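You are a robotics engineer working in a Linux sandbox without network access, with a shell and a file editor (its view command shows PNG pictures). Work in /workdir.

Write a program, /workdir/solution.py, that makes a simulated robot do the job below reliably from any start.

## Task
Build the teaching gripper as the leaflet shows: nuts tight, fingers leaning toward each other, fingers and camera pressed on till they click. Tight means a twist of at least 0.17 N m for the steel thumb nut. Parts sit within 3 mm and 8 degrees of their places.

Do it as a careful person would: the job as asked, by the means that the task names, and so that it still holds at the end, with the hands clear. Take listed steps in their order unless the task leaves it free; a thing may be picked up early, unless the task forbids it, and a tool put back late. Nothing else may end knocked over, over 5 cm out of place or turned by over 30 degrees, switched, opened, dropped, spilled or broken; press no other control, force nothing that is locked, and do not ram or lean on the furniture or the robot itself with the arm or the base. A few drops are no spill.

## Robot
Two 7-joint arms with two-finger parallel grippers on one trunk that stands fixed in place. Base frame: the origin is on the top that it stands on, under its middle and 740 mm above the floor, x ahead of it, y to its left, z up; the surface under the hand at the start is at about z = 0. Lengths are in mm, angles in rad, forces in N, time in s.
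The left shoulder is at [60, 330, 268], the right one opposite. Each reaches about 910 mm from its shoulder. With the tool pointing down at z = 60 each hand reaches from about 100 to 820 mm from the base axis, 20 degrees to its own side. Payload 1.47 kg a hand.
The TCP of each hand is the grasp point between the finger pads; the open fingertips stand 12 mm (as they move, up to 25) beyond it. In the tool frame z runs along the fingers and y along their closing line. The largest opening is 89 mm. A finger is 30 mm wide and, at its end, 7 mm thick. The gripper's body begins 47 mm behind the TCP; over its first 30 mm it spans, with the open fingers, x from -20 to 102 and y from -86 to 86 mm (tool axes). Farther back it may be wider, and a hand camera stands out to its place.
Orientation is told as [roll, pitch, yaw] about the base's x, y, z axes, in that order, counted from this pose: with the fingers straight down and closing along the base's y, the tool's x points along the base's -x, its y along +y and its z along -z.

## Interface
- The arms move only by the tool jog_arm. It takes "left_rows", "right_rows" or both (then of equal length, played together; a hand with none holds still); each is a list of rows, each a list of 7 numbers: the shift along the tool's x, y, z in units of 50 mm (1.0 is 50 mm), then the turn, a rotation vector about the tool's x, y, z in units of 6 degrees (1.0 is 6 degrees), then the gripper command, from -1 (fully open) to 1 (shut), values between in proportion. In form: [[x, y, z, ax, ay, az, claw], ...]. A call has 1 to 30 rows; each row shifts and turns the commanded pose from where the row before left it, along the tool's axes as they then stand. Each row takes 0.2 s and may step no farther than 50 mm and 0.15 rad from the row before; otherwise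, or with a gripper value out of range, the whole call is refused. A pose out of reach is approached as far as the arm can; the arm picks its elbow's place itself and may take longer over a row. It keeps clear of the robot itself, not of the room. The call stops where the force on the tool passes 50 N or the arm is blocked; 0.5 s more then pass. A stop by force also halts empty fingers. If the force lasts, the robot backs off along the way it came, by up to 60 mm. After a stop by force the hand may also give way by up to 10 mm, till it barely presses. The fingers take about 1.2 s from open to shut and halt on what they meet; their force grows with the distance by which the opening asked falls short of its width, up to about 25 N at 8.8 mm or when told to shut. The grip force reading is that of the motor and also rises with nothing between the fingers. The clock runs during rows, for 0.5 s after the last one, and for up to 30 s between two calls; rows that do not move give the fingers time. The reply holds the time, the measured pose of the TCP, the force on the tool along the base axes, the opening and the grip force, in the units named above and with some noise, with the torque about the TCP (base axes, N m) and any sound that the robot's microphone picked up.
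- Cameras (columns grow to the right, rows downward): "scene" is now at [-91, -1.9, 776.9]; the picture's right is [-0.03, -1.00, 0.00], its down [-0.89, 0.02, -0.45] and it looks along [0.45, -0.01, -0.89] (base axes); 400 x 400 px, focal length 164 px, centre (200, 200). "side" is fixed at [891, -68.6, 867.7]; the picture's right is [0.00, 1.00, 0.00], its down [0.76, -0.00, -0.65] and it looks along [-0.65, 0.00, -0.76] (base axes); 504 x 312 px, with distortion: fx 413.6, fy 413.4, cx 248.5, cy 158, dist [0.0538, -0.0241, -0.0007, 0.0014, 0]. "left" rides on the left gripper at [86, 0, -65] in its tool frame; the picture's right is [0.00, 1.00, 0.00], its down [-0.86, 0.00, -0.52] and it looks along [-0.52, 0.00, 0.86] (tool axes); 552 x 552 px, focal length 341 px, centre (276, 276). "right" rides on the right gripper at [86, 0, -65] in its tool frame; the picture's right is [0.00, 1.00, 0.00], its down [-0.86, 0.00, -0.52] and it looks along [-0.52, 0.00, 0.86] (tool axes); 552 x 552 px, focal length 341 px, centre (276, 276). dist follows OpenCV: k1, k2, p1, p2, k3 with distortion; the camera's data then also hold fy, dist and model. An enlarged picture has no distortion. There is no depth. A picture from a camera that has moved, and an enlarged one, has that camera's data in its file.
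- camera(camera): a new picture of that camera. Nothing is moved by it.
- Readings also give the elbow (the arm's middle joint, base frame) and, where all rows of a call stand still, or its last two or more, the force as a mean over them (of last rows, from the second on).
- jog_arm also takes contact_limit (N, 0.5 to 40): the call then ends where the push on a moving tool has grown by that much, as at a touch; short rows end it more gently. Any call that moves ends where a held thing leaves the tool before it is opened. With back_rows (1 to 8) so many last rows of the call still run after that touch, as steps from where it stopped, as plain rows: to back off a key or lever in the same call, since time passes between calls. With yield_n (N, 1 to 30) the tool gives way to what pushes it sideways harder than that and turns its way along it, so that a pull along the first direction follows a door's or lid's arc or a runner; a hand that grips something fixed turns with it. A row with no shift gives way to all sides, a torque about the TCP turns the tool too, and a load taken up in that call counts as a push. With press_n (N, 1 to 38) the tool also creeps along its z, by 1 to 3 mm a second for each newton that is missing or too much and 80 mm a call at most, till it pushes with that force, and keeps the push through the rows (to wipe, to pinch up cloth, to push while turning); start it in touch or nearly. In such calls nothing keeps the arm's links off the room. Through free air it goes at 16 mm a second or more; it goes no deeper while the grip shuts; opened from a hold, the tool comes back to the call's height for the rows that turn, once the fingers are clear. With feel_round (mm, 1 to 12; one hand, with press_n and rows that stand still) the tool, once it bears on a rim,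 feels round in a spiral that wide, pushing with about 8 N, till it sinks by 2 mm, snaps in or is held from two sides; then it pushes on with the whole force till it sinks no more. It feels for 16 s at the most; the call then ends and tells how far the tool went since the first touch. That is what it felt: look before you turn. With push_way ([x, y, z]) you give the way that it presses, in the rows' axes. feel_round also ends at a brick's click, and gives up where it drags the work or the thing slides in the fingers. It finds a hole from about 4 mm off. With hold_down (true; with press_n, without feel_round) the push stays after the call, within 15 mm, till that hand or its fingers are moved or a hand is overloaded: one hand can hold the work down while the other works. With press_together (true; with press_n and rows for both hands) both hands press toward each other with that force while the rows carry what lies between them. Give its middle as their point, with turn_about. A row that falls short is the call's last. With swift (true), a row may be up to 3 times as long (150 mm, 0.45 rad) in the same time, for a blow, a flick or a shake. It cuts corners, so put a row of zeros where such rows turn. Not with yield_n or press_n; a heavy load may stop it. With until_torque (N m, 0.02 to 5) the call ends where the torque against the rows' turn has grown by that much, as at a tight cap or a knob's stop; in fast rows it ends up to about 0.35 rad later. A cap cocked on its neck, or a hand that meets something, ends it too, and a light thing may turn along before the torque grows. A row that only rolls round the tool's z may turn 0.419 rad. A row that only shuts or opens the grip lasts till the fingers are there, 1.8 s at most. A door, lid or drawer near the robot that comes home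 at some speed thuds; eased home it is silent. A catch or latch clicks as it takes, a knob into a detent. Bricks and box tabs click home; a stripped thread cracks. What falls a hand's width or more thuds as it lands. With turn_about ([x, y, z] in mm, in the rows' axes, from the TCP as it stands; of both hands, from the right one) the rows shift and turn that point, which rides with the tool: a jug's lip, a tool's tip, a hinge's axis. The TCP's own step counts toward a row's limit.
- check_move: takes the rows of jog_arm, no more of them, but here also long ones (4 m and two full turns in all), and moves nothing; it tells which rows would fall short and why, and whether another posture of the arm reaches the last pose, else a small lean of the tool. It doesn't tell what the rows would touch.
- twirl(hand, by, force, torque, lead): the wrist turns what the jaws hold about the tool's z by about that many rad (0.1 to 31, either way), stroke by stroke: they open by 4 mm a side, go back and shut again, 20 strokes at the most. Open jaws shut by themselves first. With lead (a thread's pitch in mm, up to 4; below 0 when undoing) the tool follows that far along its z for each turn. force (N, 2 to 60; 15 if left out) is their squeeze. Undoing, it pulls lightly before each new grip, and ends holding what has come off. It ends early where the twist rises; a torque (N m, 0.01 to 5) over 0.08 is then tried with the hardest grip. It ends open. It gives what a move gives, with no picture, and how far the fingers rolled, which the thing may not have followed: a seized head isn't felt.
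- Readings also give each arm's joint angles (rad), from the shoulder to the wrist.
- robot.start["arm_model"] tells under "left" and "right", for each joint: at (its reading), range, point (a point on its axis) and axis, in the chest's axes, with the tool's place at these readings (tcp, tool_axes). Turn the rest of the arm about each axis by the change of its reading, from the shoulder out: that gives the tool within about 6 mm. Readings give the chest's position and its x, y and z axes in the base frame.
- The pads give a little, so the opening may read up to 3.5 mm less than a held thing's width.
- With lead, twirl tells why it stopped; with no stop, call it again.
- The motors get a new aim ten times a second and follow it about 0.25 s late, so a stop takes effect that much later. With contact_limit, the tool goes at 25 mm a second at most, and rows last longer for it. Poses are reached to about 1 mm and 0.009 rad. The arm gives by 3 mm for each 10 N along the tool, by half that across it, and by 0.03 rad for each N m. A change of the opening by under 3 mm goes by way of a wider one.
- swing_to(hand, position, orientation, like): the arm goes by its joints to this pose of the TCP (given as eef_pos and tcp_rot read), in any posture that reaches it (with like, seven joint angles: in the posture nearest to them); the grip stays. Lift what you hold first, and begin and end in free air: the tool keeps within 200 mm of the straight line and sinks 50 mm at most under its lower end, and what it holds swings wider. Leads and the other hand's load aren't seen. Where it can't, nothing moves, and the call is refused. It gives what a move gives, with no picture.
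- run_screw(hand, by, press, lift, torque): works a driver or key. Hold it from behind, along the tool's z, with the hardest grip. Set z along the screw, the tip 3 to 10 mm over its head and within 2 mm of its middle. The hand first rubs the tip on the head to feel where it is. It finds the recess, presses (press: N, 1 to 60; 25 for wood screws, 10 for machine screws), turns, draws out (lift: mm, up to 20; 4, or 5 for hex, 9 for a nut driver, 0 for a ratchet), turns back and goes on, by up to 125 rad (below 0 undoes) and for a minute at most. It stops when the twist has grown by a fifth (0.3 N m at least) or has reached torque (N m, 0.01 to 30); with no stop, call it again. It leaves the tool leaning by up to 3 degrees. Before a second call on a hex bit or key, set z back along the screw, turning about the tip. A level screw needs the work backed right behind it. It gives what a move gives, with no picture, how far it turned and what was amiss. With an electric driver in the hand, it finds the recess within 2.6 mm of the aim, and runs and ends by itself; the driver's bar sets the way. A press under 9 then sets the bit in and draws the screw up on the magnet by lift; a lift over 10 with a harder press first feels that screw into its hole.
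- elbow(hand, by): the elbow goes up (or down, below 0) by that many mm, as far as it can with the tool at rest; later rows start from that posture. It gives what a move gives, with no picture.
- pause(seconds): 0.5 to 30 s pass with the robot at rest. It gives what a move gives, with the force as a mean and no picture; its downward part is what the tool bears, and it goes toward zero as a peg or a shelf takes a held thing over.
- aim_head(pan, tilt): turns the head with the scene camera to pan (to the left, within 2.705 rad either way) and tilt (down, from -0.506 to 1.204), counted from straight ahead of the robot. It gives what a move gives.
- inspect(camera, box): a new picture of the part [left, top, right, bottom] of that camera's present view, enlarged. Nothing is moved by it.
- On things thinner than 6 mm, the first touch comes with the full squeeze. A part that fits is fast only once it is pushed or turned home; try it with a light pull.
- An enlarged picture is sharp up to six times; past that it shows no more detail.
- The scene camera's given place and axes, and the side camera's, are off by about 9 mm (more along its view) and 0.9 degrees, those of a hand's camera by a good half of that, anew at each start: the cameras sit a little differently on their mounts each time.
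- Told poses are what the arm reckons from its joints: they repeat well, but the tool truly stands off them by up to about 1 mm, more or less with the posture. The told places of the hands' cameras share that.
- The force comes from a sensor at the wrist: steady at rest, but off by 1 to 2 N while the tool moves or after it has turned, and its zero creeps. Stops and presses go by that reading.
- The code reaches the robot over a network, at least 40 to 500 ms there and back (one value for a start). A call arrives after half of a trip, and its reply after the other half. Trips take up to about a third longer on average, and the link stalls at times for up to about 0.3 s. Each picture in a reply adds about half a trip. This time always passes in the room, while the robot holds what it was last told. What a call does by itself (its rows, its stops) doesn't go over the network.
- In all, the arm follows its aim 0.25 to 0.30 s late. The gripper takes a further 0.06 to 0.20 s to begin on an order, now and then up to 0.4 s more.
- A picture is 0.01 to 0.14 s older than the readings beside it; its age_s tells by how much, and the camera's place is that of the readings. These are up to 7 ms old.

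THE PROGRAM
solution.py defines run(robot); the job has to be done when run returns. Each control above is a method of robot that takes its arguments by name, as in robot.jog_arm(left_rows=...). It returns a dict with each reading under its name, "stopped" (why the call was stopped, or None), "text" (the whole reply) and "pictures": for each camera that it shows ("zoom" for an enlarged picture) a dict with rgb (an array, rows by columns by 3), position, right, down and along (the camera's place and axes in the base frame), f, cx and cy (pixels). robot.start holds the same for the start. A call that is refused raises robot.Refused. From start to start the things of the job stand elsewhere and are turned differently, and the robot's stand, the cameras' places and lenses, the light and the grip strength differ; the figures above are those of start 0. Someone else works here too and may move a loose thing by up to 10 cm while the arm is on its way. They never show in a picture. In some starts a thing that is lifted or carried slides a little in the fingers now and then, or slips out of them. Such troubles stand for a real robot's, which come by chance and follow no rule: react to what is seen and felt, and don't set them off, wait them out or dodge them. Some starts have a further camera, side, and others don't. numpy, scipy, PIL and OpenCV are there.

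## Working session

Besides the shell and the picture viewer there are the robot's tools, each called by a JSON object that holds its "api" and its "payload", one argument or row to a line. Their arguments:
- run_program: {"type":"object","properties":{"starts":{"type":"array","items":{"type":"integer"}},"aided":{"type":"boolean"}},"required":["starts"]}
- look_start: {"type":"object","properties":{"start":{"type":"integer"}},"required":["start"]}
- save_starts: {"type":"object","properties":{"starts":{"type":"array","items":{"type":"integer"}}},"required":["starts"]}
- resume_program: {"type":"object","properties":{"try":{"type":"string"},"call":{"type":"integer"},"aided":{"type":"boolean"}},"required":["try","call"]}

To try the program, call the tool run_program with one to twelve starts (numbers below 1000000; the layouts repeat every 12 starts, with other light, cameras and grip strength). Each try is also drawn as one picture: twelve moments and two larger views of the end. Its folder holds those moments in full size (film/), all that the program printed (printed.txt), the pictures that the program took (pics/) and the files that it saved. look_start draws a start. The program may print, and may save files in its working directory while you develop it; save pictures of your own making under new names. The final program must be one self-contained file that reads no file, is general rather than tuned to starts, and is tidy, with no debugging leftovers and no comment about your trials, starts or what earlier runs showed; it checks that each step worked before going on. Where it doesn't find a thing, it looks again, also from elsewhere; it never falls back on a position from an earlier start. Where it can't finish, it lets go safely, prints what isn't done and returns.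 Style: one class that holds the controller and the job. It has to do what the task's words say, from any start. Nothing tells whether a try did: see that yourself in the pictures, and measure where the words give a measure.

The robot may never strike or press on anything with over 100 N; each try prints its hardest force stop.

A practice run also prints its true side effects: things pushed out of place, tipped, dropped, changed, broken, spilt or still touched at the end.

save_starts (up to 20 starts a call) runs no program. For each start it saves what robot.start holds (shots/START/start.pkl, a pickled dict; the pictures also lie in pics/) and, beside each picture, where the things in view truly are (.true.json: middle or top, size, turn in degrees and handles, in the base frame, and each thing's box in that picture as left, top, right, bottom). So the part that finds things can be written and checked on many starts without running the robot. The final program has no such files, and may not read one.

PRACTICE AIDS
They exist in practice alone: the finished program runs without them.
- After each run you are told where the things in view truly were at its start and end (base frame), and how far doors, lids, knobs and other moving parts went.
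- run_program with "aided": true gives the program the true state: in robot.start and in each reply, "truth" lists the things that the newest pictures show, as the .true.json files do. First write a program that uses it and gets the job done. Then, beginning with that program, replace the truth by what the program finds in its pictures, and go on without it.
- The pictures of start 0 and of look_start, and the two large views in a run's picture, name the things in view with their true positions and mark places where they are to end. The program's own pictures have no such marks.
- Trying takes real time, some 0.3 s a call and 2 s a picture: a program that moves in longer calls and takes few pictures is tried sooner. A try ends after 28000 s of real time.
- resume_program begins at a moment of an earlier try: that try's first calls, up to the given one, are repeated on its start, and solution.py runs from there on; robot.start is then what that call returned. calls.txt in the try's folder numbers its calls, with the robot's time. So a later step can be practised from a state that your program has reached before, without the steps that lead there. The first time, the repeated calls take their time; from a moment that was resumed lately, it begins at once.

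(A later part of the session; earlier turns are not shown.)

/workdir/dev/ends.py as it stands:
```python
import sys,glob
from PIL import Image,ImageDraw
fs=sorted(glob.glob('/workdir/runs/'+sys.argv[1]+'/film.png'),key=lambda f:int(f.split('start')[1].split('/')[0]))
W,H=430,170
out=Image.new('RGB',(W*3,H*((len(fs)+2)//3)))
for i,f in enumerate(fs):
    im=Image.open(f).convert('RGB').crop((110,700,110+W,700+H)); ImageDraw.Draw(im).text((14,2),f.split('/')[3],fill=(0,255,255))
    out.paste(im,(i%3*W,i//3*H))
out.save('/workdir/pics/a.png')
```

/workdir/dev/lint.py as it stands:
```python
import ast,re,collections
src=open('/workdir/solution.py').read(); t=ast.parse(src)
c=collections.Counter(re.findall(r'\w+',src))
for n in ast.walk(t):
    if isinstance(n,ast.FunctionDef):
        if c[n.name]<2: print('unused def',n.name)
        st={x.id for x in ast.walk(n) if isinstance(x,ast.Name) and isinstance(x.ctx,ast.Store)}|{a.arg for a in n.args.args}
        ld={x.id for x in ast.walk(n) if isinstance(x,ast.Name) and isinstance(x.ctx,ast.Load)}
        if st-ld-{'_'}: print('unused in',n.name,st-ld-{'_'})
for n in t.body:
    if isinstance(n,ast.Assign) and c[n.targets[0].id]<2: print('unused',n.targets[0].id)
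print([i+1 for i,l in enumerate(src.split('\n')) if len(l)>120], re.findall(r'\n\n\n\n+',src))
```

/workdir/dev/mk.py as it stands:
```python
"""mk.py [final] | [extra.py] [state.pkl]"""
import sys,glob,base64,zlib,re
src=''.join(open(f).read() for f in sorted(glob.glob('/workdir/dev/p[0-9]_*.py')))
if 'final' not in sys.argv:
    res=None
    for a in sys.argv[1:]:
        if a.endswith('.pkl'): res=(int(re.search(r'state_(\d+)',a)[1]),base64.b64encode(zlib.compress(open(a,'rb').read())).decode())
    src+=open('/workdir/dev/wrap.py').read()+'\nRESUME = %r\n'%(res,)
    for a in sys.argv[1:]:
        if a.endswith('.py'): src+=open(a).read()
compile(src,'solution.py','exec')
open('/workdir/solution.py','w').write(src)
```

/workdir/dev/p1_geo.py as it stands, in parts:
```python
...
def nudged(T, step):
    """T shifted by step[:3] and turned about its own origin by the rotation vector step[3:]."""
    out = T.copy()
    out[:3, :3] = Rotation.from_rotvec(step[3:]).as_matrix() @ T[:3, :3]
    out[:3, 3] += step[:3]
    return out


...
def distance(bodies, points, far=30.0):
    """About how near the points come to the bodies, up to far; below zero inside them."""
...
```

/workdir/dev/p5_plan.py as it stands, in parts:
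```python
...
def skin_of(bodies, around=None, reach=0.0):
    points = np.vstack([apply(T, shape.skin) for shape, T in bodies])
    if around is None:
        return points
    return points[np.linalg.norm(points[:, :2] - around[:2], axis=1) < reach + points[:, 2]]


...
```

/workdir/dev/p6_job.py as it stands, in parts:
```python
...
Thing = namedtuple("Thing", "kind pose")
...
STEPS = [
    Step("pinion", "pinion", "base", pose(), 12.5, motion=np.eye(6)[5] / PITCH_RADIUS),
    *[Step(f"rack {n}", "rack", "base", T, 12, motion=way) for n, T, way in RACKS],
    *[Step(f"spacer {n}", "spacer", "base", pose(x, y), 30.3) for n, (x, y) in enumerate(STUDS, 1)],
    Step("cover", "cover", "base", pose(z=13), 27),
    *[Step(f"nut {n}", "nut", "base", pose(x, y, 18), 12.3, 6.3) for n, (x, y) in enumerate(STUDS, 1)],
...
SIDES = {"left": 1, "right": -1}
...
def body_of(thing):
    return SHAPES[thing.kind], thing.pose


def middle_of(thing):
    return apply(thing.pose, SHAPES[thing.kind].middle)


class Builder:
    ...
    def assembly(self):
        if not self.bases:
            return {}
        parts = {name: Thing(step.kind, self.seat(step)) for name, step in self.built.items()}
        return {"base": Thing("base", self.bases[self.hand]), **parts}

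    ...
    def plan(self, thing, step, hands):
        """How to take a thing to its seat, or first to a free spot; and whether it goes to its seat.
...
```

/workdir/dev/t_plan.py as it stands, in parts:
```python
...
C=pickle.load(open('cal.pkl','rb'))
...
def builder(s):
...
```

```bash
cd /workdir/dev && cat > t_gap.py <<'EOF'
from t_plan import *
from scipy.spatial import cKDTree
def gap(b,th):
    P=skin_of([body_of(b.assembly()['base'])])[:,:2]
    return cKDTree(P).query(skin_of([body_of(th)])[:,:2])[0].min()
if __name__=='__main__':
  if len(sys.argv)==1:
    for s in range(12):
        b=builder(s); c=b.bases['left'][:2,3]
        print(s,[(t.kind,round(gap(b,t)),*(middle_of(t)[:2]-c).round().astype(int).tolist()) for t in b.loose if gap(b,t)<30], 'easel',(C[s]['leaflet'][:2,3]-c).round())
  else:
    rng=np.random.default_rng(int(sys.argv[1])); B=[builder(s) for s in range(12)]; t0=time.time(); out=[]; n=0
    while time.time()-t0<float(sys.argv[2]):
        s=rng.integers(12); b=B[s]; i=rng.integers(17); step=STEPS[i]
        o=B[rng.integers(12)]; src=[t for t in o.loose if t.kind==step.kind]; src=src[rng.integers(len(src))]
        th=Thing(step.kind,nudged(src.pose,np.r_[rng.normal(0,22,2),0,0,0,rng.normal(0,.3)]))
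        g=gap(b,th)
        if g<2.5 or distance([body_of(th)],skin_of(b.furniture))<5: continue
        n+=1
        if g>25: continue
        keep=b.loose; b.built={x.name:x for x in STEPS[:i]}
        kinds={x.kind for x in STEPS[i+1:]}
        b.loose=[t for t in keep if t.kind in kinds and distance([body_of(th)],skin_of([body_of(t)]))>12]+[th]
        t=time.time(); p,d=b.plan(th,step,SIDES)
        print(n,s,step.name,'gap %.0f'%g,(middle_of(th)[:2]-b.bases['left'][:2,3]).round(),'NOPLAN' if p is None else '%s %.1f'%(d,p.cost),'%.0fs'%(time.time()-t),flush=True)
        if p is None: out.append((s,i,th.pose,[tuple(t) for t in b.loose[:-1]])); pickle.dump(out,open('gap%s.pkl'%sys.argv[1],'wb'))
        b.loose=keep; b.built={}
EOF
python t_gap.py; (python t_gap.py 1 500 > g1.txt & python t_gap.py 2 500 > g2.txt; wait); tail -qn1 g1.txt g2.txt; wc -l g1.txt g2.txt; grep -h NOPLAN g1.txt g2.txt
```

```text
0 [('spacer', 25, 68, -123), ('tip', 1, -66, 14), ('finger', 28, 41, 154), ('camera', 5, 68, 94)] easel [159.  65.]
1 [('cover', 5, 91, -211)] easel [200.  37.]
2 [('spacer', 25, -59, -131), ('finger', 0, -17, 117), ('camera', 17, 81, 84)] easel [154. 130.]
3 [('pinion', 0, 24, 125), ('tip', 12, -65, 54), ('tip', 30, -83, 95)] easel [203.  71.]
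4 [('spacer', 9, 60, -38), ('tip', 17, -71, -66)] easel [158. 132.]
5 [] easel [213. -34.]
6 [('spacer', 1, -44, -114)] easel [193.  16.]
7 [('tip', 4, -69, 11), ('camera', 0, 54, 107)] easel [195.  -6.]
8 [('pinion', 0, 15, 125), ('tip', 12, -66, -45), ('tip', 28, -78, 123), ('camera', 2, 66, 58)] easel [158.  72.]
9 [('tip', 10, -68, 34), ('camera', 3, 64, 99)] easel [158.  83.]
10 [('spacer', 1, 22, -115), ('spacer', 14, 62, -79), ('tip', 12, -48, -129), ('finger', 26, 12, 149)] easel [131.  85.]
11 [('spacer', 19, -56, -127), ('tip', 3, -20, 120)] easel [154. 129.]
1070 8 spacer 3 gap 18 [-66. -92.] True 4.0 20s
1531 8 spacer 2 gap 12 [ -30. -125.] True 3.7 14s
  89 g1.txt
 118 g2.txt
 207 total
413 5 finger 2 gap 12 [64. 64.] NOPLAN 21s
```

```bash
cd /workdir/dev && python mk.py final && python lint.py && cp ../solution.py final_b.py
```

```text
unused def run
unused def __init__
[] []
```

{"api": "run_program", "payload": {
  "starts": [100,101,102,103,104,105,106,107,108,109,110,111]
}}

```text
start 100: the program ran to its end; ended at 2163 s after 593 calls; force stops 0; side effects: none; picture: runs/026_start100/film.png
truly, at the start (base frame, mm): brass pinion middle [223.0, 102.0, 6.0], turned -57.0 degrees; toothed rack middle [221.0, 266.0, 20.0], turned -87.0 degrees; toothed rack middle [295.0, 281.0, 20.0], turned -78.0 degrees; spacer middle [161.0, -172.0, 7.0], turned -108.0 degrees; spacer middle [85.0, -94.0, 7.0], turned -92.0 degrees; spacer middle [390.0, -38.0, 7.0], turned -91.0 degrees; spacer middle [269.0, -262.0, 7.0], turned -82.0 degrees; slotted cover middle [437.0, -306.0, 19.0], turned -98.0 degrees; rubber tip middle [167.0, -3.0, 12.0], turned -56.0 degrees; rubber tip middle [259.0, -66.0, 12.0], turned -110.0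 degrees; steel thumb nut middle [199.0, -287.0, 8.0], turned -74.0 degrees; steel thumb nut middle [140.0, -239.0, 8.0], turned -92.0 degrees; steel thumb nut middle [349.0, -256.0, 8.0], turned -76.0 degrees; steel thumb nut middle [349.0, -316.0, 8.0], turned -85.0 degrees; gripper finger middle [435.0, 66.0, 34.0], turned -77.0 degrees; gripper finger middle [434.0, 201.0, 34.0], turned -119.0 degrees
truly, at the end (base frame, mm): brass pinion middle [330.0, 0.0, 51.0], turned -38.0 degrees; toothed rack middle [317.0, -14.0, 65.0], turned -90.0 degrees; toothed rack middle [343.0, 14.0, 65.0], turned 90.0 degrees; spacer middle [357.0, 93.0, 51.0], turned -76.0 degrees; spacer middle [357.0, -92.0, 51.0], turned 146.0 degrees; spacer middle [303.0, 93.0, 51.0], turned 69.0 degrees; spacer middle [303.0, -93.0, 51.0], turned 176.0 degrees; slotted cover middle [330.0, 0.0, 60.0], turned -90.0 degrees; rubber tip middle [331.0, -37.0, 133.0], turned 90.0 degrees; rubber tip middle [330.0, 37.0, 133.0], turned 90.0 degrees; steel thumb nut middle [303.0, -93.0, 71.0], turned -65.0 degrees; steel thumb nut middle [357.0, -93.0, 71.0], turned 158.0 degrees; steel thumb nut middle [303.0, 93.0, 71.0], turned -75.0 degrees; steel thumb nut middle [357.0, 93.0, 71.0], turned -47.0 degrees; gripper finger middle [330.0, -46.0, 105.0], turned -90.0 degrees; gripper finger middle [330.0, 46.0, 105.0], turned 90.0 degrees
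The gripper is built.

start 101: the program ran to its end; ended at 1983 s after 612 calls; force stops 0; side effects: none; picture: runs/026_start101/film.png
truly, at the start (base frame, mm): brass pinion middle [238.0, 195.0, 6.0], turned -123.0 degrees; toothed rack middle [143.0, 227.0, 20.0], turned -113.0 degrees; toothed rack middle [256.0, 290.0, 20.0], turned -123.0 degrees; spacer middle [237.0, -149.0, 7.0], turned -117.0 degrees; spacer middle [322.0, -229.0, 7.0], turned -81.0 degrees; spacer middle [276.0, -165.0, 7.0], turned -73.0 degrees; spacer middle [258.0, -231.0, 7.0], turned -61.0 degrees; slotted cover middle [407.0, -277.0, 19.0], turned -98.0 degrees; rubber tip middle [164.0, 24.0, 12.0], turned -66.0 degrees; rubber tip middle [215.0, 6.0, 12.0], turned -113.0 degrees; steel thumb nut middle [157.0, -240.0, 8.0], turned -84.0 degrees; steel thumb nut middle [194.0, -374.0, 8.0], turned -108.0 degrees; steel thumb nut middle [265.0, -278.0, 8.0], turned -72.0 degrees; steel thumb nut middle [294.0, -381.0, 8.0], turned -64.0 degrees; gripper finger middle [351.0, 258.0, 34.0], turned -62.0 degrees; gripper finger middle [494.0, 220.0, 34.0], turned -114.0 degrees
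truly, at the end (base frame, mm): brass pinion middle [330.0, 0.0, 51.0], turned -114.0 degrees; toothed rack middle [343.0, 14.0, 65.0], turned 90.0 degrees; toothed rack middle [317.0, -14.0, 65.0], turned -90.0 degrees; spacer middle [304.0, 93.0, 51.0], turned -71.0 degrees; spacer middle [357.0, -93.0, 51.0], turned -142.0 degrees; spacer middle [357.0, 92.0, 51.0], turned 158.0 degrees; spacer middle [304.0, -93.0, 51.0], turned -178.0 degrees; slotted cover middle [330.0, 0.0, 60.0], turned -90.0 degrees; rubber tip middle [330.0, 37.0, 133.0], turned -90.0 degrees; rubber tip middle [330.0, -38.0, 133.0], turned 90.0 degrees; steel thumb nut middle [303.0, 93.0, 71.0], turned -90.0 degrees; steel thumb nut middle [303.0, -93.0, 71.0], turned -19.0 degrees; steel thumb nut middle [357.0, 93.0, 71.0], turned -4.0 degrees; gripper finger middle [330.0, -46.0, 105.0], turned -90.0 degrees; gripper finger middle [330.0, 46.0, 105.0], turned 91.0 degrees; wrist camera middle [402.0, 0.0, 60.0], turned -90.0 degrees
The gripper is built.

start 102: the program ran to its end; ended at 1954 s after 596 calls; force stops 0; side effects: none; picture: runs/026_start102/film.png
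truly, at the start (base frame, mm): brass pinion middle [166.0, 142.0, 6.0], turned -101.0 degrees; toothed rack middle [168.0, 297.0, 20.0], turned -75.0 degrees; toothed rack middle [289.0, 293.0, 20.0], turned -77.0 degrees; spacer middle [125.0, -85.0, 7.0], turned -61.0 degrees; spacer middle [224.0, -178.0, 7.0], turned -115.0 degrees; spacer middle [286.0, -114.0, 7.0], turned -77.0 degrees; spacer middle [264.0, -187.0, 7.0], turned -86.0 degrees; slotted cover middle [406.0, -328.0, 19.0], turned -83.0 degrees; rubber tip middle [228.0, -58.0, 12.0], turned -82.0 degrees; rubber tip middle [217.0, 82.0, 12.0], turned -106.0 degrees; steel thumb nut middle [124.0, -159.0, 8.0], turned -96.0 degrees; steel thumb nut middle [140.0, -211.0, 8.0], turned -118.0 degrees; steel thumb nut middle [326.0, -166.0, 8.0], turned -118.0 degrees; steel thumb nut middle [284.0, -316.0, 8.0], turned -71.0 degrees; gripper finger middle [444.0, 175.0, 34.0], turned -115.0 degrees; gripper finger middle [501.0, 266.0, 34.0], turned -59.0 degrees
truly, at the end (base frame, mm): brass pinion middle [330.0, 0.0, 51.0], turned -64.0 degrees; toothed rack middle [343.0, 13.0, 65.0], turned 90.0 degrees; toothed rack middle [317.0, -14.0, 65.0], turned -90.0 degrees; spacer middle [357.0, 92.0, 51.0], turned -64.0 degrees; spacer middle [303.0, -93.0, 51.0], turned 127.0 degrees; spacer middle [303.0, 92.0, 51.0], turned 7.0 degrees; spacer middle [357.0, -93.0, 51.0], turned -77.0 degrees; slotted cover middle [330.0, 0.0, 60.0], turned 90.0 degrees; rubber tip middle [330.0, -37.0, 133.0], turned 90.0 degrees; rubber tip middle [330.0, 37.0, 133.0], turned 90.0 degrees; steel thumb nut middle [357.0, 93.0, 71.0], turned -147.0 degrees; steel thumb nut middle [357.0, -93.0, 71.0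], turned -157.0 degrees; steel thumb nut middle [303.0, -93.0, 71.0], turned -108.0 degrees; steel thumb nut middle [303.0, 93.0, 71.0], turned -62.0 degrees; gripper finger middle [330.0, -46.0, 105.0], turned -90.0 degrees; gripper finger middle [330.0, 46.0, 105.0], turned 90.0 degrees
The gripper is built.

start 103: the program ran to its end; ended at 2142 s after 598 calls; force stops 0; side effects: none; picture: runs/026_start103/film.png
truly, at the start (base frame, mm): brass pinion middle [241.0, 160.0, 6.0], turned -89.0 degrees; toothed rack middle [157.0, 198.0, 20.0], turned -82.0 degrees; toothed rack middle [340.0, 264.0, 20.0], turned -103.0 degrees; spacer middle [130.0, -119.0, 7.0], turned -86.0 degrees; spacer middle [334.0, -241.0, 7.0], turned -101.0 degrees; spacer middle [283.0, -149.0, 7.0], turned -84.0 degrees; spacer middle [195.0, -148.0, 7.0], turned -98.0 degrees; slotted cover middle [413.0, -252.0, 19.0], turned -93.0 degrees; rubber tip middle [225.0, -56.0, 12.0], turned -93.0 degrees; rubber tip middle [261.0, 11.0, 12.0], turned -94.0 degrees; steel thumb nut middle [141.0, -192.0, 8.0], turned -82.0 degrees; steel thumb nut middle [270.0, -282.0, 8.0], turned -105.0 degrees; gripper finger middle [465.0, 61.0, 34.0], turned -111.0 degrees; gripper finger middle [450.0, 198.0, 34.0], turned -79.0 degrees; wrist camera middle [384.0, 107.0, 15.0], turned 6.0 degrees; cover rest middle [413.0, -252.0, 8.0], turned -93.0 degrees
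truly, at the end (base frame, mm): brass pinion middle [330.0, 0.0, 51.0], turned -63.0 degrees; toothed rack middle [343.0, 13.0, 65.0], turned 90.0 degrees; toothed rack middle [317.0, -14.0, 65.0], turned -91.0 degrees; spacer middle [357.0, -93.0, 51.0], turned -56.0 degrees; spacer middle [304.0, -93.0, 51.0], turned -23.0 degrees; spacer middle [357.0, 93.0, 51.0], turned 169.0 degrees; spacer middle [303.0, 93.0, 51.0], turned -52.0 degrees; slotted cover middle [330.0, 0.0, 60.0], turned -90.0 degrees; rubber tip middle [330.0, -38.0, 133.0], turned 90.0 degrees; rubber tip middle [331.0, 36.0, 133.0], turned 90.0 degrees; steel thumb nut middle [357.0, -93.0, 71.0], turned 170.0 degrees; steel thumb nut middle [303.0, 93.0, 71.0], turned -94.0 degrees; steel thumb nut middle [357.0, 93.0, 71.0], turned -142.0 degrees; gripper finger middle [330.0, -46.0, 105.0], turned -90.0 degrees; gripper finger middle [331.0, 45.0, 105.0], turned 90.0 degrees; wrist camera middle [402.0, 0.0, 60.0], turned -90.0 degrees
The gripper is built.

start 104: the program ran to its end; ended at 2216 s after 626 calls; force stops 0; side effects: none; picture: runs/026_start104/film.png
truly, at the start (base frame, mm): brass pinion middle [295.0, 75.0, 6.0], turned -114.0 degrees; toothed rack middle [100.0, 175.0, 20.0], turned -115.0 degrees; toothed rack middle [279.0, 206.0, 20.0], turned -107.0 degrees; spacer middle [164.0, -202.0, 7.0], turned -69.0 degrees; spacer middle [280.0, -234.0, 7.0], turned -98.0 degrees; spacer middle [109.0, -126.0, 7.0], turned -117.0 degrees; spacer middle [159.0, -266.0, 7.0], turned -62.0 degrees; slotted cover middle [439.0, -342.0, 19.0], turned -108.0 degrees; rubber tip middle [214.0, -95.0, 12.0], turned -68.0 degrees; rubber tip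 middle [202.0, 73.0, 12.0], turned -78.0 degrees; steel thumb nut middle [328.0, -259.0, 8.0], turned -60.0 degrees; steel thumb nut middle [326.0, -435.0, 8.0], turned -115.0 degrees; steel thumb nut middle [222.0, -339.0, 8.0], turned -74.0 degrees; steel thumb nut middle [265.0, -285.0, 8.0], turned -111.0 degrees; gripper finger middle [383.0, 150.0, 34.0], turned -109.0 degrees; gripper finger middle [342.0, 267.0, 34.0], turned -92.0 degrees
truly, at the end (base frame, mm): brass pinion middle [280.0, -50.0, 51.0], turned 142.0 degrees; toothed rack middle [293.0, -36.0, 65.0], turned 90.0 degrees; toothed rack middle [267.0, -64.0, 65.0], turned -90.0 degrees; spacer middle [253.0, 43.0, 51.0], turned -145.0 degrees; spacer middle [307.0, 42.0, 51.0], turned -36.0 degrees; spacer middle [253.0, -143.0, 51.0], turned -106.0 degrees; spacer middle [308.0, -143.0, 51.0], turned -131.0 degrees; slotted cover middle [280.0, -50.0, 60.0], turned -90.0 degrees; rubber tip middle [280.0, -14.0, 133.0], turned -90.0 degrees; rubber tip middle [281.0, -87.0, 133.0], turned -90.0 degrees; steel thumb nut middle [253.0, 43.0, 71.0], turned -31.0 degrees; steel thumb nut middle [307.0, -143.0, 71.0], turned -69.0 degrees; steel thumb nut middle [307.0, 43.0, 71.0], turned -83.0 degrees; steel thumb nut middle [253.0, -143.0, 71.0], turned -110.0 degrees; gripper finger middle [280.0, -96.0, 105.0], turned -90.0 degrees; gripper finger middle [280.0, -4.0, 105.0], turned 91.0 degrees
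The gripper is built.

start 105: the program ran to its end; ended at 2993 s after 927 calls; force stops 0; side effects: none; picture: runs/026_start105/film.png
truly, at the start (base frame, mm): brass pinion middle [160.0, 59.0, 6.0], turned -84.0 degrees; toothed rack middle [151.0, 246.0, 20.0], turned -82.0 degrees; toothed rack middle [340.0, 260.0, 20.0], turned -115.0 degrees; spacer middle [117.0, -92.0, 7.0], turned -126.0 degrees; spacer middle [185.0, -147.0, 7.0], turned -92.0 degrees; spacer middle [163.0, -43.0, 7.0], turned -101.0 degrees; spacer middle [386.0, -174.0, 7.0], turned -129.0 degrees; slotted cover middle [525.0, -286.0, 19.0], turned -85.0 degrees; rubber tip middle [262.0, 34.0, 12.0], turned -121.0 degrees; rubber tip middle [227.0, 105.0, 12.0], turned -132.0 degrees; steel thumb nut middle [204.0, -296.0, 8.0], turned -95.0 degrees; steel thumb nut middle [191.0, -343.0, 8.0], turned -107.0 degrees; steel thumb nut middle [398.0, -273.0, 8.0], turned -73.0 degrees; steel thumb nut middle [402.0, -355.0, 8.0], turned -126.0 degrees; gripper finger middle [387.0, 174.0, 34.0], turned -47.0 degrees; gripper finger middle [425.0, 265.0, 34.0], turned -106.0 degrees
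truly, at the end (base frame, mm): brass pinion middle [330.0, 0.0, 51.0], turned -39.0 degrees; toothed rack middle [127.0, 299.0, 20.0], turned -90.0 degrees; toothed rack middle [317.0, -14.0, 65.0], turned -90.0 degrees; spacer middle [117.0, -92.0, 7.0], turned -126.0 degrees; spacer middle [185.0, -147.0, 7.0], turned -92.0 degrees; spacer middle [163.0, -43.0, 7.0], turned -101.0 degrees; spacer middle [386.0, -174.0, 7.0], turned -129.0 degrees; slotted cover middle [525.0, -286.0, 19.0], turned -85.0 degrees; rubber tip middle [262.0, 34.0, 12.0], turned -121.0 degrees; rubber tip middle [227.0, 105.0, 12.0], turned -132.0 degrees; steel thumb nut middle [204.0, -296.0, 8.0], turned -95.0 degrees; steel thumb nut middle [191.0, -343.0, 8.0], turned -107.0 degrees; steel thumb nut middle [398.0, -273.0, 8.0], turned -73.0 degrees; steel thumb nut middle [402.0, -355.0, 8.0], turned -126.0 degrees; gripper finger middle [387.0, 174.0, 34.0], turned -47.0 degrees; gripper finger middle [425.0, 265.0, 34.0], turned -106.0 degrees
Not done: rack 2, spacer 1, spacer 2, spacer 3, spacer 4, cover, nut 1, nut 2, nut 3, nut 4, finger 1, finger 2, tip 1, tip 2, camera

start 106: the program ran to its end; ended at 2314 s after 603 calls; force stops 0; side effects: none; picture: runs/026_start106/film.png
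truly, at the start (base frame, mm): brass pinion middle [161.0, 143.0, 6.0], turned -114.0 degrees; toothed rack middle [237.0, 332.0, 20.0], turned -51.0 degrees; toothed rack middle [350.0, 280.0, 20.0], turned -128.0 degrees; spacer middle [219.0, -189.0, 7.0], turned -78.0 degrees; spacer middle [352.0, -116.0, 7.0], turned -86.0 degrees; spacer middle [392.0, -80.0, 7.0], turned -80.0 degrees; spacer middle [255.0, -227.0, 7.0], turned -82.0 degrees; slotted cover middle [439.0, -302.0, 19.0], turned -97.0 degrees; rubber tip middle [219.0, -79.0, 12.0], turned -57.0 degrees; rubber tip middle [282.0, -130.0, 12.0], turned -70.0 degrees; steel thumb nut middle [322.0, -209.0, 8.0], turned -105.0 degrees; steel thumb nut middle [160.0, -353.0, 8.0], turned -125.0 degrees; steel thumb nut middle [233.0, -304.0, 8.0], turned -73.0 degrees; steel thumb nut middle [316.0, -273.0, 8.0], turned -86.0 degrees; gripper finger middle [429.0, 203.0, 34.0], turned -78.0 degrees; gripper finger middle [342.0, 148.0, 34.0], turned -90.0 degrees
truly, at the end (base frame, mm): brass pinion middle [330.0, 0.0, 51.0], turned -90.0 degrees; toothed rack middle [343.0, 14.0, 65.0], turned 90.0 degrees; toothed rack middle [317.0, -14.0, 65.0], turned -90.0 degrees; spacer middle [303.0, -93.0, 51.0], turned 152.0 degrees; spacer middle [303.0, 92.0, 51.0], turned 77.0 degrees; spacer middle [358.0, 93.0, 51.0], turned 22.0 degrees; spacer middle [358.0, -93.0, 51.0], turned -148.0 degrees; slotted cover middle [331.0, 0.0, 60.0], turned -90.0 degrees; rubber tip middle [330.0, -38.0, 133.0], turned 90.0 degrees; rubber tip middle [330.0, 37.0, 133.0], turned -90.0 degrees; steel thumb nut middle [357.0, 93.0, 71.0], turned -103.0 degrees; steel thumb nut middle [303.0, 93.0, 71.0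], turned -132.0 degrees; steel thumb nut middle [357.0, -93.0, 71.0], turned -139.0 degrees; steel thumb nut middle [303.0, -93.0, 71.0], turned -58.0 degrees; gripper finger middle [330.0, 46.0, 105.0], turned 90.0 degrees; gripper finger middle [330.0, -47.0, 105.0], turned -90.0 degrees
The gripper is built.

start 107: the program ran to its end; ended at 2093 s after 616 calls; force stops 0; side effects: none; picture: runs/026_start107/film.png
truly, at the start (base frame, mm): brass pinion middle [224.0, 180.0, 6.0], turned -74.0 degrees; toothed rack middle [162.0, 278.0, 20.0], turned -79.0 degrees; toothed rack middle [359.0, 324.0, 20.0], turned -70.0 degrees; spacer middle [177.0, -144.0, 7.0], turned -107.0 degrees; spacer middle [274.0, -127.0, 7.0], turned -107.0 degrees; spacer middle [196.0, -47.0, 7.0], turned -118.0 degrees; spacer middle [381.0, -231.0, 7.0], turned -85.0 degrees; slotted cover middle [539.0, -239.0, 19.0], turned -60.0 degrees; rubber tip middle [310.0, 120.0, 12.0], turned -72.0 degrees; rubber tip middle [235.0, 31.0, 12.0], turned -96.0 degrees; steel thumb nut middle [377.0, -158.0, 8.0], turned -79.0 degrees; steel thumb nut middle [180.0, -333.0, 8.0], turned -101.0 degrees; steel thumb nut middle [323.0, -259.0, 8.0], turned -84.0 degrees; steel thumb nut middle [318.0, -386.0, 8.0], turned -98.0 degrees; gripper finger middle [429.0, 141.0, 34.0], turned -66.0 degrees; gripper finger middle [426.0, 198.0, 34.0], turned -81.0 degrees
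truly, at the end (base frame, mm): brass pinion middle [330.0, 0.0, 51.0], turned -172.0 degrees; toothed rack middle [343.0, 13.0, 65.0], turned 90.0 degrees; toothed rack middle [317.0, -13.0, 65.0], turned -91.0 degrees; spacer middle [303.0, -93.0, 51.0], turned 102.0 degrees; spacer middle [303.0, 93.0, 51.0], turned -16.0 degrees; spacer middle [357.0, 93.0, 51.0], turned -132.0 degrees; spacer middle [357.0, -93.0, 51.0], turned -114.0 degrees; slotted cover middle [331.0, 0.0, 60.0], turned 90.0 degrees; rubber tip middle [331.0, 36.0, 133.0], turned 90.0 degrees; rubber tip middle [330.0, -37.0, 133.0], turned 90.0 degrees; steel thumb nut middle [303.0, 93.0, 71.0], turned -112.0 degrees; steel thumb nut middle [357.0, -93.0, 71.0], turned -96.0 degrees; steel thumb nut middle [357.0, 93.0, 71.0], turned -77.0 degrees; steel thumb nut middle [303.0, -93.0, 71.0], turned -69.0 degrees; gripper finger middle [330.0, -45.0, 105.0], turned -90.0 degrees; gripper finger middle [330.0, 45.0, 105.0], turned 90.0 degrees
The gripper is built.

start 108: the program ran to its end; ended at 1953 s after 581 calls; force stops 0; side effects: none; picture: runs/026_start108/film.png
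truly, at the start (base frame, mm): brass pinion middle [236.0, 118.0, 6.0], turned -108.0 degrees; toothed rack middle [250.0, 276.0, 20.0], turned -101.0 degrees; toothed rack middle [338.0, 283.0, 20.0], turned -75.0 degrees; spacer middle [219.0, -90.0, 7.0], turned -117.0 degrees; spacer middle [120.0, -188.0, 7.0], turned -117.0 degrees; spacer middle [397.0, -124.0, 7.0], turned -89.0 degrees; spacer middle [207.0, -229.0, 7.0], turned -99.0 degrees; slotted cover middle [469.0, -313.0, 19.0], turned -93.0 degrees; rubber tip middle [263.0, 14.0, 12.0], turned -63.0 degrees; rubber tip middle [210.0, 5.0, 12.0], turned -77.0 degrees; steel thumb nut middle [187.0, -294.0, 8.0], turned -122.0 degrees; steel thumb nut middle [194.0, -372.0, 8.0], turned -90.0 degrees; steel thumb nut middle [318.0, -266.0, 8.0], turned -79.0 degrees; steel thumb nut middle [275.0, -332.0, 8.0], turned -117.0 degrees; gripper finger middle [370.0, 154.0, 34.0], turned -64.0 degrees; gripper finger middle [415.0, 276.0, 34.0], turned -88.0 degrees
truly, at the end (base frame, mm): brass pinion middle [330.0, 0.0, 51.0], turned -92.0 degrees; toothed rack middle [317.0, -14.0, 65.0], turned -90.0 degrees; toothed rack middle [343.0, 12.0, 65.0], turned 90.0 degrees; spacer middle [357.0, 93.0, 51.0], turned 103.0 degrees; spacer middle [303.0, -94.0, 51.0], turned -115.0 degrees; spacer middle [303.0, 93.0, 51.0], turned 29.0 degrees; spacer middle [357.0, -93.0, 51.0], turned -157.0 degrees; slotted cover middle [330.0, 0.0, 60.0], turned -90.0 degrees; rubber tip middle [330.0, 36.0, 133.0], turned -90.0 degrees; rubber tip middle [330.0, -37.0, 133.0], turned 90.0 degrees; steel thumb nut middle [303.0, -93.0, 71.0], turned -125.0 degrees; steel thumb nut middle [357.0, -93.0, 71.0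], turned -30.0 degrees; steel thumb nut middle [357.0, 93.0, 71.0], turned -48.0 degrees; steel thumb nut middle [303.0, 93.0, 71.0], turned -140.0 degrees; gripper finger middle [330.0, 45.0, 105.0], turned 90.0 degrees; gripper finger middle [330.0, -46.0, 105.0], turned -90.0 degrees
The gripper is built.

start 109: the program ran to its end; ended at 2096 s after 620 calls; force stops 0; side effects: none; picture: runs/026_start109/film.png
truly, at the start (base frame, mm): brass pinion middle [279.0, 158.0, 6.0], turned -103.0 degrees; toothed rack middle [206.0, 316.0, 20.0], turned -83.0 degrees; toothed rack middle [275.0, 247.0, 20.0], turned -89.0 degrees; spacer middle [100.0, -42.0, 7.0], turned -95.0 degrees; spacer middle [219.0, -187.0, 7.0], turned -77.0 degrees; spacer middle [174.0, -150.0, 7.0], turned -122.0 degrees; spacer middle [294.0, -217.0, 7.0], turned -109.0 degrees; slotted cover middle [421.0, -212.0, 19.0], turned -83.0 degrees; rubber tip middle [186.0, -77.0, 12.0], turned -74.0 degrees; rubber tip middle [241.0, -61.0, 12.0], turned -66.0 degrees; steel thumb nut middle [333.0, -174.0, 8.0], turned -126.0 degrees; steel thumb nut middle [180.0, -257.0, 8.0], turned -58.0 degrees; steel thumb nut middle [275.0, -284.0, 8.0], turned -76.0 degrees; steel thumb nut middle [195.0, -359.0, 8.0], turned -105.0 degrees; gripper finger middle [459.0, 124.0, 34.0], turned -96.0 degrees; gripper finger middle [389.0, 289.0, 34.0], turned -108.0 degrees
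truly, at the end (base frame, mm): brass pinion middle [330.0, 0.0, 51.0], turned -63.0 degrees; toothed rack middle [343.0, 14.0, 65.0], turned 90.0 degrees; toothed rack middle [317.0, -14.0, 65.0], turned -91.0 degrees; spacer middle [356.0, -93.0, 51.0], turned 172.0 degrees; spacer middle [357.0, 93.0, 51.0], turned -15.0 degrees; spacer middle [303.0, 92.0, 51.0], turned -64.0 degrees; spacer middle [303.0, -93.0, 51.0], turned -49.0 degrees; slotted cover middle [330.0, 0.0, 60.0], turned -90.0 degrees; rubber tip middle [330.0, -37.0, 133.0], turned -90.0 degrees; rubber tip middle [330.0, 37.0, 133.0], turned 90.0 degrees; steel thumb nut middle [357.0, -93.0, 71.0], turned -164.0 degrees; steel thumb nut middle [303.0, -93.0, 71.0], turned -77.0 degrees; steel thumb nut middle [303.0, 93.0, 71.0], turned -82.0 degrees; steel thumb nut middle [357.0, 93.0, 71.0], turned -109.0 degrees; gripper finger middle [330.0, -47.0, 105.0], turned -90.0 degrees; gripper finger middle [330.0, 46.0, 105.0], turned 90.0 degrees
The gripper is built.

start 110: the program ran to its end; ended at 2848 s after 799 calls; force stops 0; side effects: none; picture: runs/026_start110/film.png
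truly, at the start (base frame, mm): brass pinion middle [277.0, 185.0, 6.0], turned -110.0 degrees; toothed rack middle [256.0, 327.0, 20.0], turned -74.0 degrees; toothed rack middle [365.0, 291.0, 20.0], turned -83.0 degrees; spacer middle [118.0, -107.0, 7.0], turned -72.0 degrees; spacer middle [271.0, -131.0, 7.0], turned -114.0 degrees; spacer middle [235.0, -181.0, 7.0], turned -74.0 degrees; spacer middle [215.0, -146.0, 7.0], turned -103.0 degrees; slotted cover middle [508.0, -280.0, 19.0], turned -111.0 degrees; rubber tip middle [230.0, 96.0, 12.0], turned -71.0 degrees; rubber tip middle [203.0, 13.0, 12.0], turned -67.0 degrees; steel thumb nut middle [213.0, -317.0, 8.0], turned -121.0 degrees; steel thumb nut middle [252.0, -395.0, 8.0], turned -68.0 degrees; steel thumb nut middle [361.0, -277.0, 8.0], turned -100.0 degrees; steel thumb nut middle [334.0, -339.0, 8.0], turned -77.0 degrees; gripper finger middle [313.0, 117.0, 34.0], turned -86.0 degrees; gripper finger middle [426.0, 275.0, 34.0], turned -116.0 degrees
truly, at the end (base frame, mm): brass pinion middle [330.0, 0.0, 51.0], turned -116.0 degrees; toothed rack middle [317.0, -14.0, 65.0], turned -91.0 degrees; toothed rack middle [343.0, 13.0, 65.0], turned 90.0 degrees; spacer middle [357.0, 92.0, 51.0], turned -89.0 degrees; spacer middle [303.0, 93.0, 51.0], turned -27.0 degrees; spacer middle [357.0, -93.0, 51.0], turned -61.0 degrees; spacer middle [303.0, -94.0, 51.0], turned 68.0 degrees; slotted cover middle [330.0, 0.0, 60.0], turned -90.0 degrees; rubber tip middle [330.0, -37.0, 133.0], turned -89.0 degrees; rubber tip middle [330.0, 37.0, 133.0], turned 90.0 degrees; steel thumb nut middle [357.0, -93.0, 71.0], turned -171.0 degrees; steel thumb nut middle [303.0, -93.0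, 71.0], turned 21.0 degrees; steel thumb nut middle [303.0, 93.0, 71.0], turned -21.0 degrees; steel thumb nut middle [357.0, 93.0, 71.0], turned 98.0 degrees; gripper finger middle [330.0, 46.0, 105.0], turned 90.0 degrees; gripper finger middle [330.0, -46.0, 105.0], turned -90.0 degrees
The gripper is built.

start 111: the program ran to its end; ended at 2052 s after 593 calls; force stops 0; side effects: none; picture: runs/026_start111/film.png
truly, at the start (base frame, mm): brass pinion middle [354.0, 125.0, 6.0], turned -106.0 degrees; toothed rack middle [222.0, 185.0, 20.0], turned -64.0 degrees; toothed rack middle [365.0, 263.0, 20.0], turned -86.0 degrees; spacer middle [316.0, -244.0, 7.0], turned -57.0 degrees; spacer middle [176.0, -126.0, 7.0], turned -105.0 degrees; spacer middle [157.0, -48.0, 7.0], turned -117.0 degrees; spacer middle [308.0, -168.0, 7.0], turned -63.0 degrees; slotted cover middle [453.0, -287.0, 19.0], turned -76.0 degrees; rubber tip middle [265.0, 54.0, 12.0], turned -77.0 degrees; rubber tip middle [247.0, 95.0, 12.0], turned -125.0 degrees; steel thumb nut middle [181.0, -293.0, 8.0], turned -63.0 degrees; steel thumb nut middle [237.0, -267.0, 8.0], turned -62.0 degrees; steel thumb nut middle [277.0, -326.0, 8.0], turned -88.0 degrees; steel thumb nut middle [258.0, -384.0, 8.0], turned -79.0 degrees; gripper finger middle [497.0, 181.0, 34.0], turned -90.0 degrees; gripper finger middle [498.0, 283.0, 34.0], turned -103.0 degrees
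truly, at the end (base frame, mm): brass pinion middle [330.0, 0.0, 51.0], turned 142.0 degrees; toothed rack middle [317.0, -14.0, 65.0], turned -90.0 degrees; toothed rack middle [343.0, 14.0, 65.0], turned 90.0 degrees; spacer middle [303.0, -93.0, 51.0], turned 23.0 degrees; spacer middle [356.0, -93.0, 51.0], turned -77.0 degrees; spacer middle [357.0, 93.0, 51.0], turned -131.0 degrees; spacer middle [304.0, 93.0, 51.0], turned 39.0 degrees; slotted cover middle [330.0, 0.0, 60.0], turned 90.0 degrees; rubber tip middle [330.0, 37.0, 133.0], turned 90.0 degrees; rubber tip middle [330.0, -37.0, 133.0], turned 90.0 degrees; steel thumb nut middle [303.0, -93.0, 71.0], turned -82.0 degrees; steel thumb nut middle [357.0, 93.0, 71.0], turned -49.0 degrees; steel thumb nut middle [303.0, 93.0, 71.0], turned -81.0 degrees; steel thumb nut middle [357.0, -93.0, 71.0], turned -68.0 degrees; gripper finger middle [330.0, 46.0, 105.0], turned 90.0 degrees; gripper finger middle [330.0, -46.0, 105.0], turned -90.0 degrees
The gripper is built.
```

```bash
cd /workdir; ls runs | tail -14; cat runs/026_start105/printed.txt; wc -l runs/026*/calls.txt; cd dev; python ends.py '026*'; cmp ../solution.py final_b.py && echo same
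```

```text
024_start99
025_start0
026_start100
026_start101
026_start102
026_start103
026_start104
026_start105
026_start106
026_start107
026_start108
026_start109
026_start110
026_start111
Not done: rack 2, spacer 1, spacer 2, spacer 3, spacer 4, cover, nut 1, nut 2, nut 3, nut 4, finger 1, finger 2, tip 1, tip 2, camera
   593 runs/026_start100/calls.txt
   612 runs/026_start101/calls.txt
   596 runs/026_start102/calls.txt
   598 runs/026_start103/calls.txt
   626 runs/026_start104/calls.txt
   927 runs/026_start105/calls.txt
   603 runs/026_start106/calls.txt
   616 runs/026_start107/calls.txt
   581 runs/026_start108/calls.txt
   620 runs/026_start109/calls.txt
   799 runs/026_start110/calls.txt
   593 runs/026_start111/calls.txt
  7764 total
same
```

View /workdir/pics/a.png

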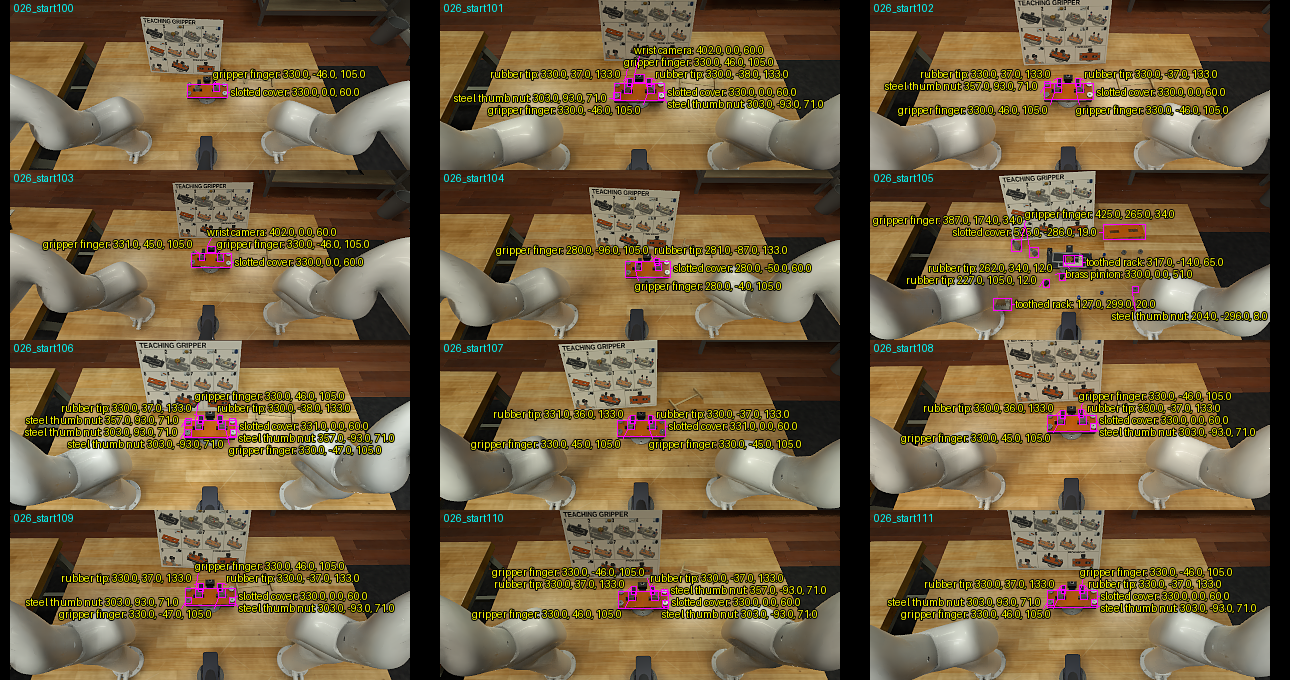

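```bash
cd /workdir; ls runs/026_start105; ls runs/026_start105/pics | grep png | wc -l; ls runs/026_start105/pics | grep png | head -60 | tr '\n' ' '; head -c 1500 runs/026_start105/calls.txt
```

```text
calls.txt
film
film.png
pics
printed.txt
solution.py
369
000_left.png 000_right.png 000_scene.png 000_side.png 012_scene.png 013_zoom.png 020_right.png 024_right.png 030_right.png 034_right.png 038_right.png 042_right.png 047_right.png 052_zoom.png 053_zoom.png 055_zoom.png 056_zoom.png 057_zoom.png 059_zoom.png 066_left.png 069_left.png 076_left.png 079_left.png 083_left.png 087_left.png 092_left.png 098_left.png 103_zoom.png 113_zoom.png 114_zoom.png 121_zoom.png 124_left.png 129_zoom.png 139_zoom.png 140_zoom.png 148_zoom.png 151_zoom.png 155_left.png 159_zoom.png 163_left.png 166_left.png 167_zoom.png 170_left.png 171_zoom.png 176_left.png 177_zoom.png 183_zoom.png 184_zoom.png 185_zoom.png 186_zoom.png 187_zoom.png 188_zoom.png 193_left.png 194_zoom.png 198_left.png 199_zoom.png 205_left.png 206_zoom.png 209_left.png 210_zoom.png 1 0.3 s check_move
2 6.9 s jog_arm
3 8.5 s jog_arm
4 9.9 s elbow
5 10.1 s check_move
6 16.7 s jog_arm
7 18.3 s jog_arm
8 19.9 s elbow
9 21.1 s aim_head
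10 21.2 s camera
11 21.4 s inspect
12 24.6 s check_move
13 31.2 s jog_arm
14 37.9 s jog_arm
15 38.7 s jog_arm
16 38.8 s camera
17 39.9 s check_move
18 44.5 s jog_arm
19 44.7 s camera
20 45.8 s check_move
21 52.4 s jog_arm
22 54.0 s jog_arm
23 55.3 s elbow
24 55.4 s camera
25 56.4 s check_move
26 61.4 s jog_arm
27 61.5 s camera
28 62.7 s check_move
29 68.7 s jog_arm
30 68.9 s camera
31 69.8 s check_move
32 75.8 s jog_arm
33 76.0 s camera
34 77.2 s check_move
35 83.9 s jog_arm
36 84.9 s jog_arm
37 85.0 s camera
38 88.1 s check_move
39 94.7 s jog_arm
40 98.3 s jog_arm
41 98.4 s inspect
42 101.5 s inspect
43 102.9 s inspect
44 105.2 s inspect
45 107.6 s inspect
46 108.8 s inspect
47 112.1 s check_move
48 118.7 s jog_arm
49 125.3 s jog_arm
50 126.1 s jog_arm
51 126.3 s camera
52 127.0 s check_move
53 131.6 s jog_arm
54 131.7 s camera
55 132.5 s check_move
56 139.1 s jog_arm
57 140.7 s jog_arm
58 141.9 s elbow
59 142.1 s camera
60 142.9 s check_move
61 147.9 s jog_arm
62 148.1 s camera
63 148.9 s check_move
64 155.0 s jog_arm
65 155.1 s camera
66 156.1 s check_move
67 162.4 s jog_arm
68 162.5 s camera
69 163.4 s check_move
70 170.1 s jog_arm
71 171.1 s jog_arm
72 171.2 s camera
73 201.4 s check_move
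74 208.1 s jog_arm
75 209.7 s jog_arm
76 211.0 s elbow
77 211.1 s camera
78 216.7 s jog_arm
79 216.9 s check_move
80 220.7 s jog_arm
81
```

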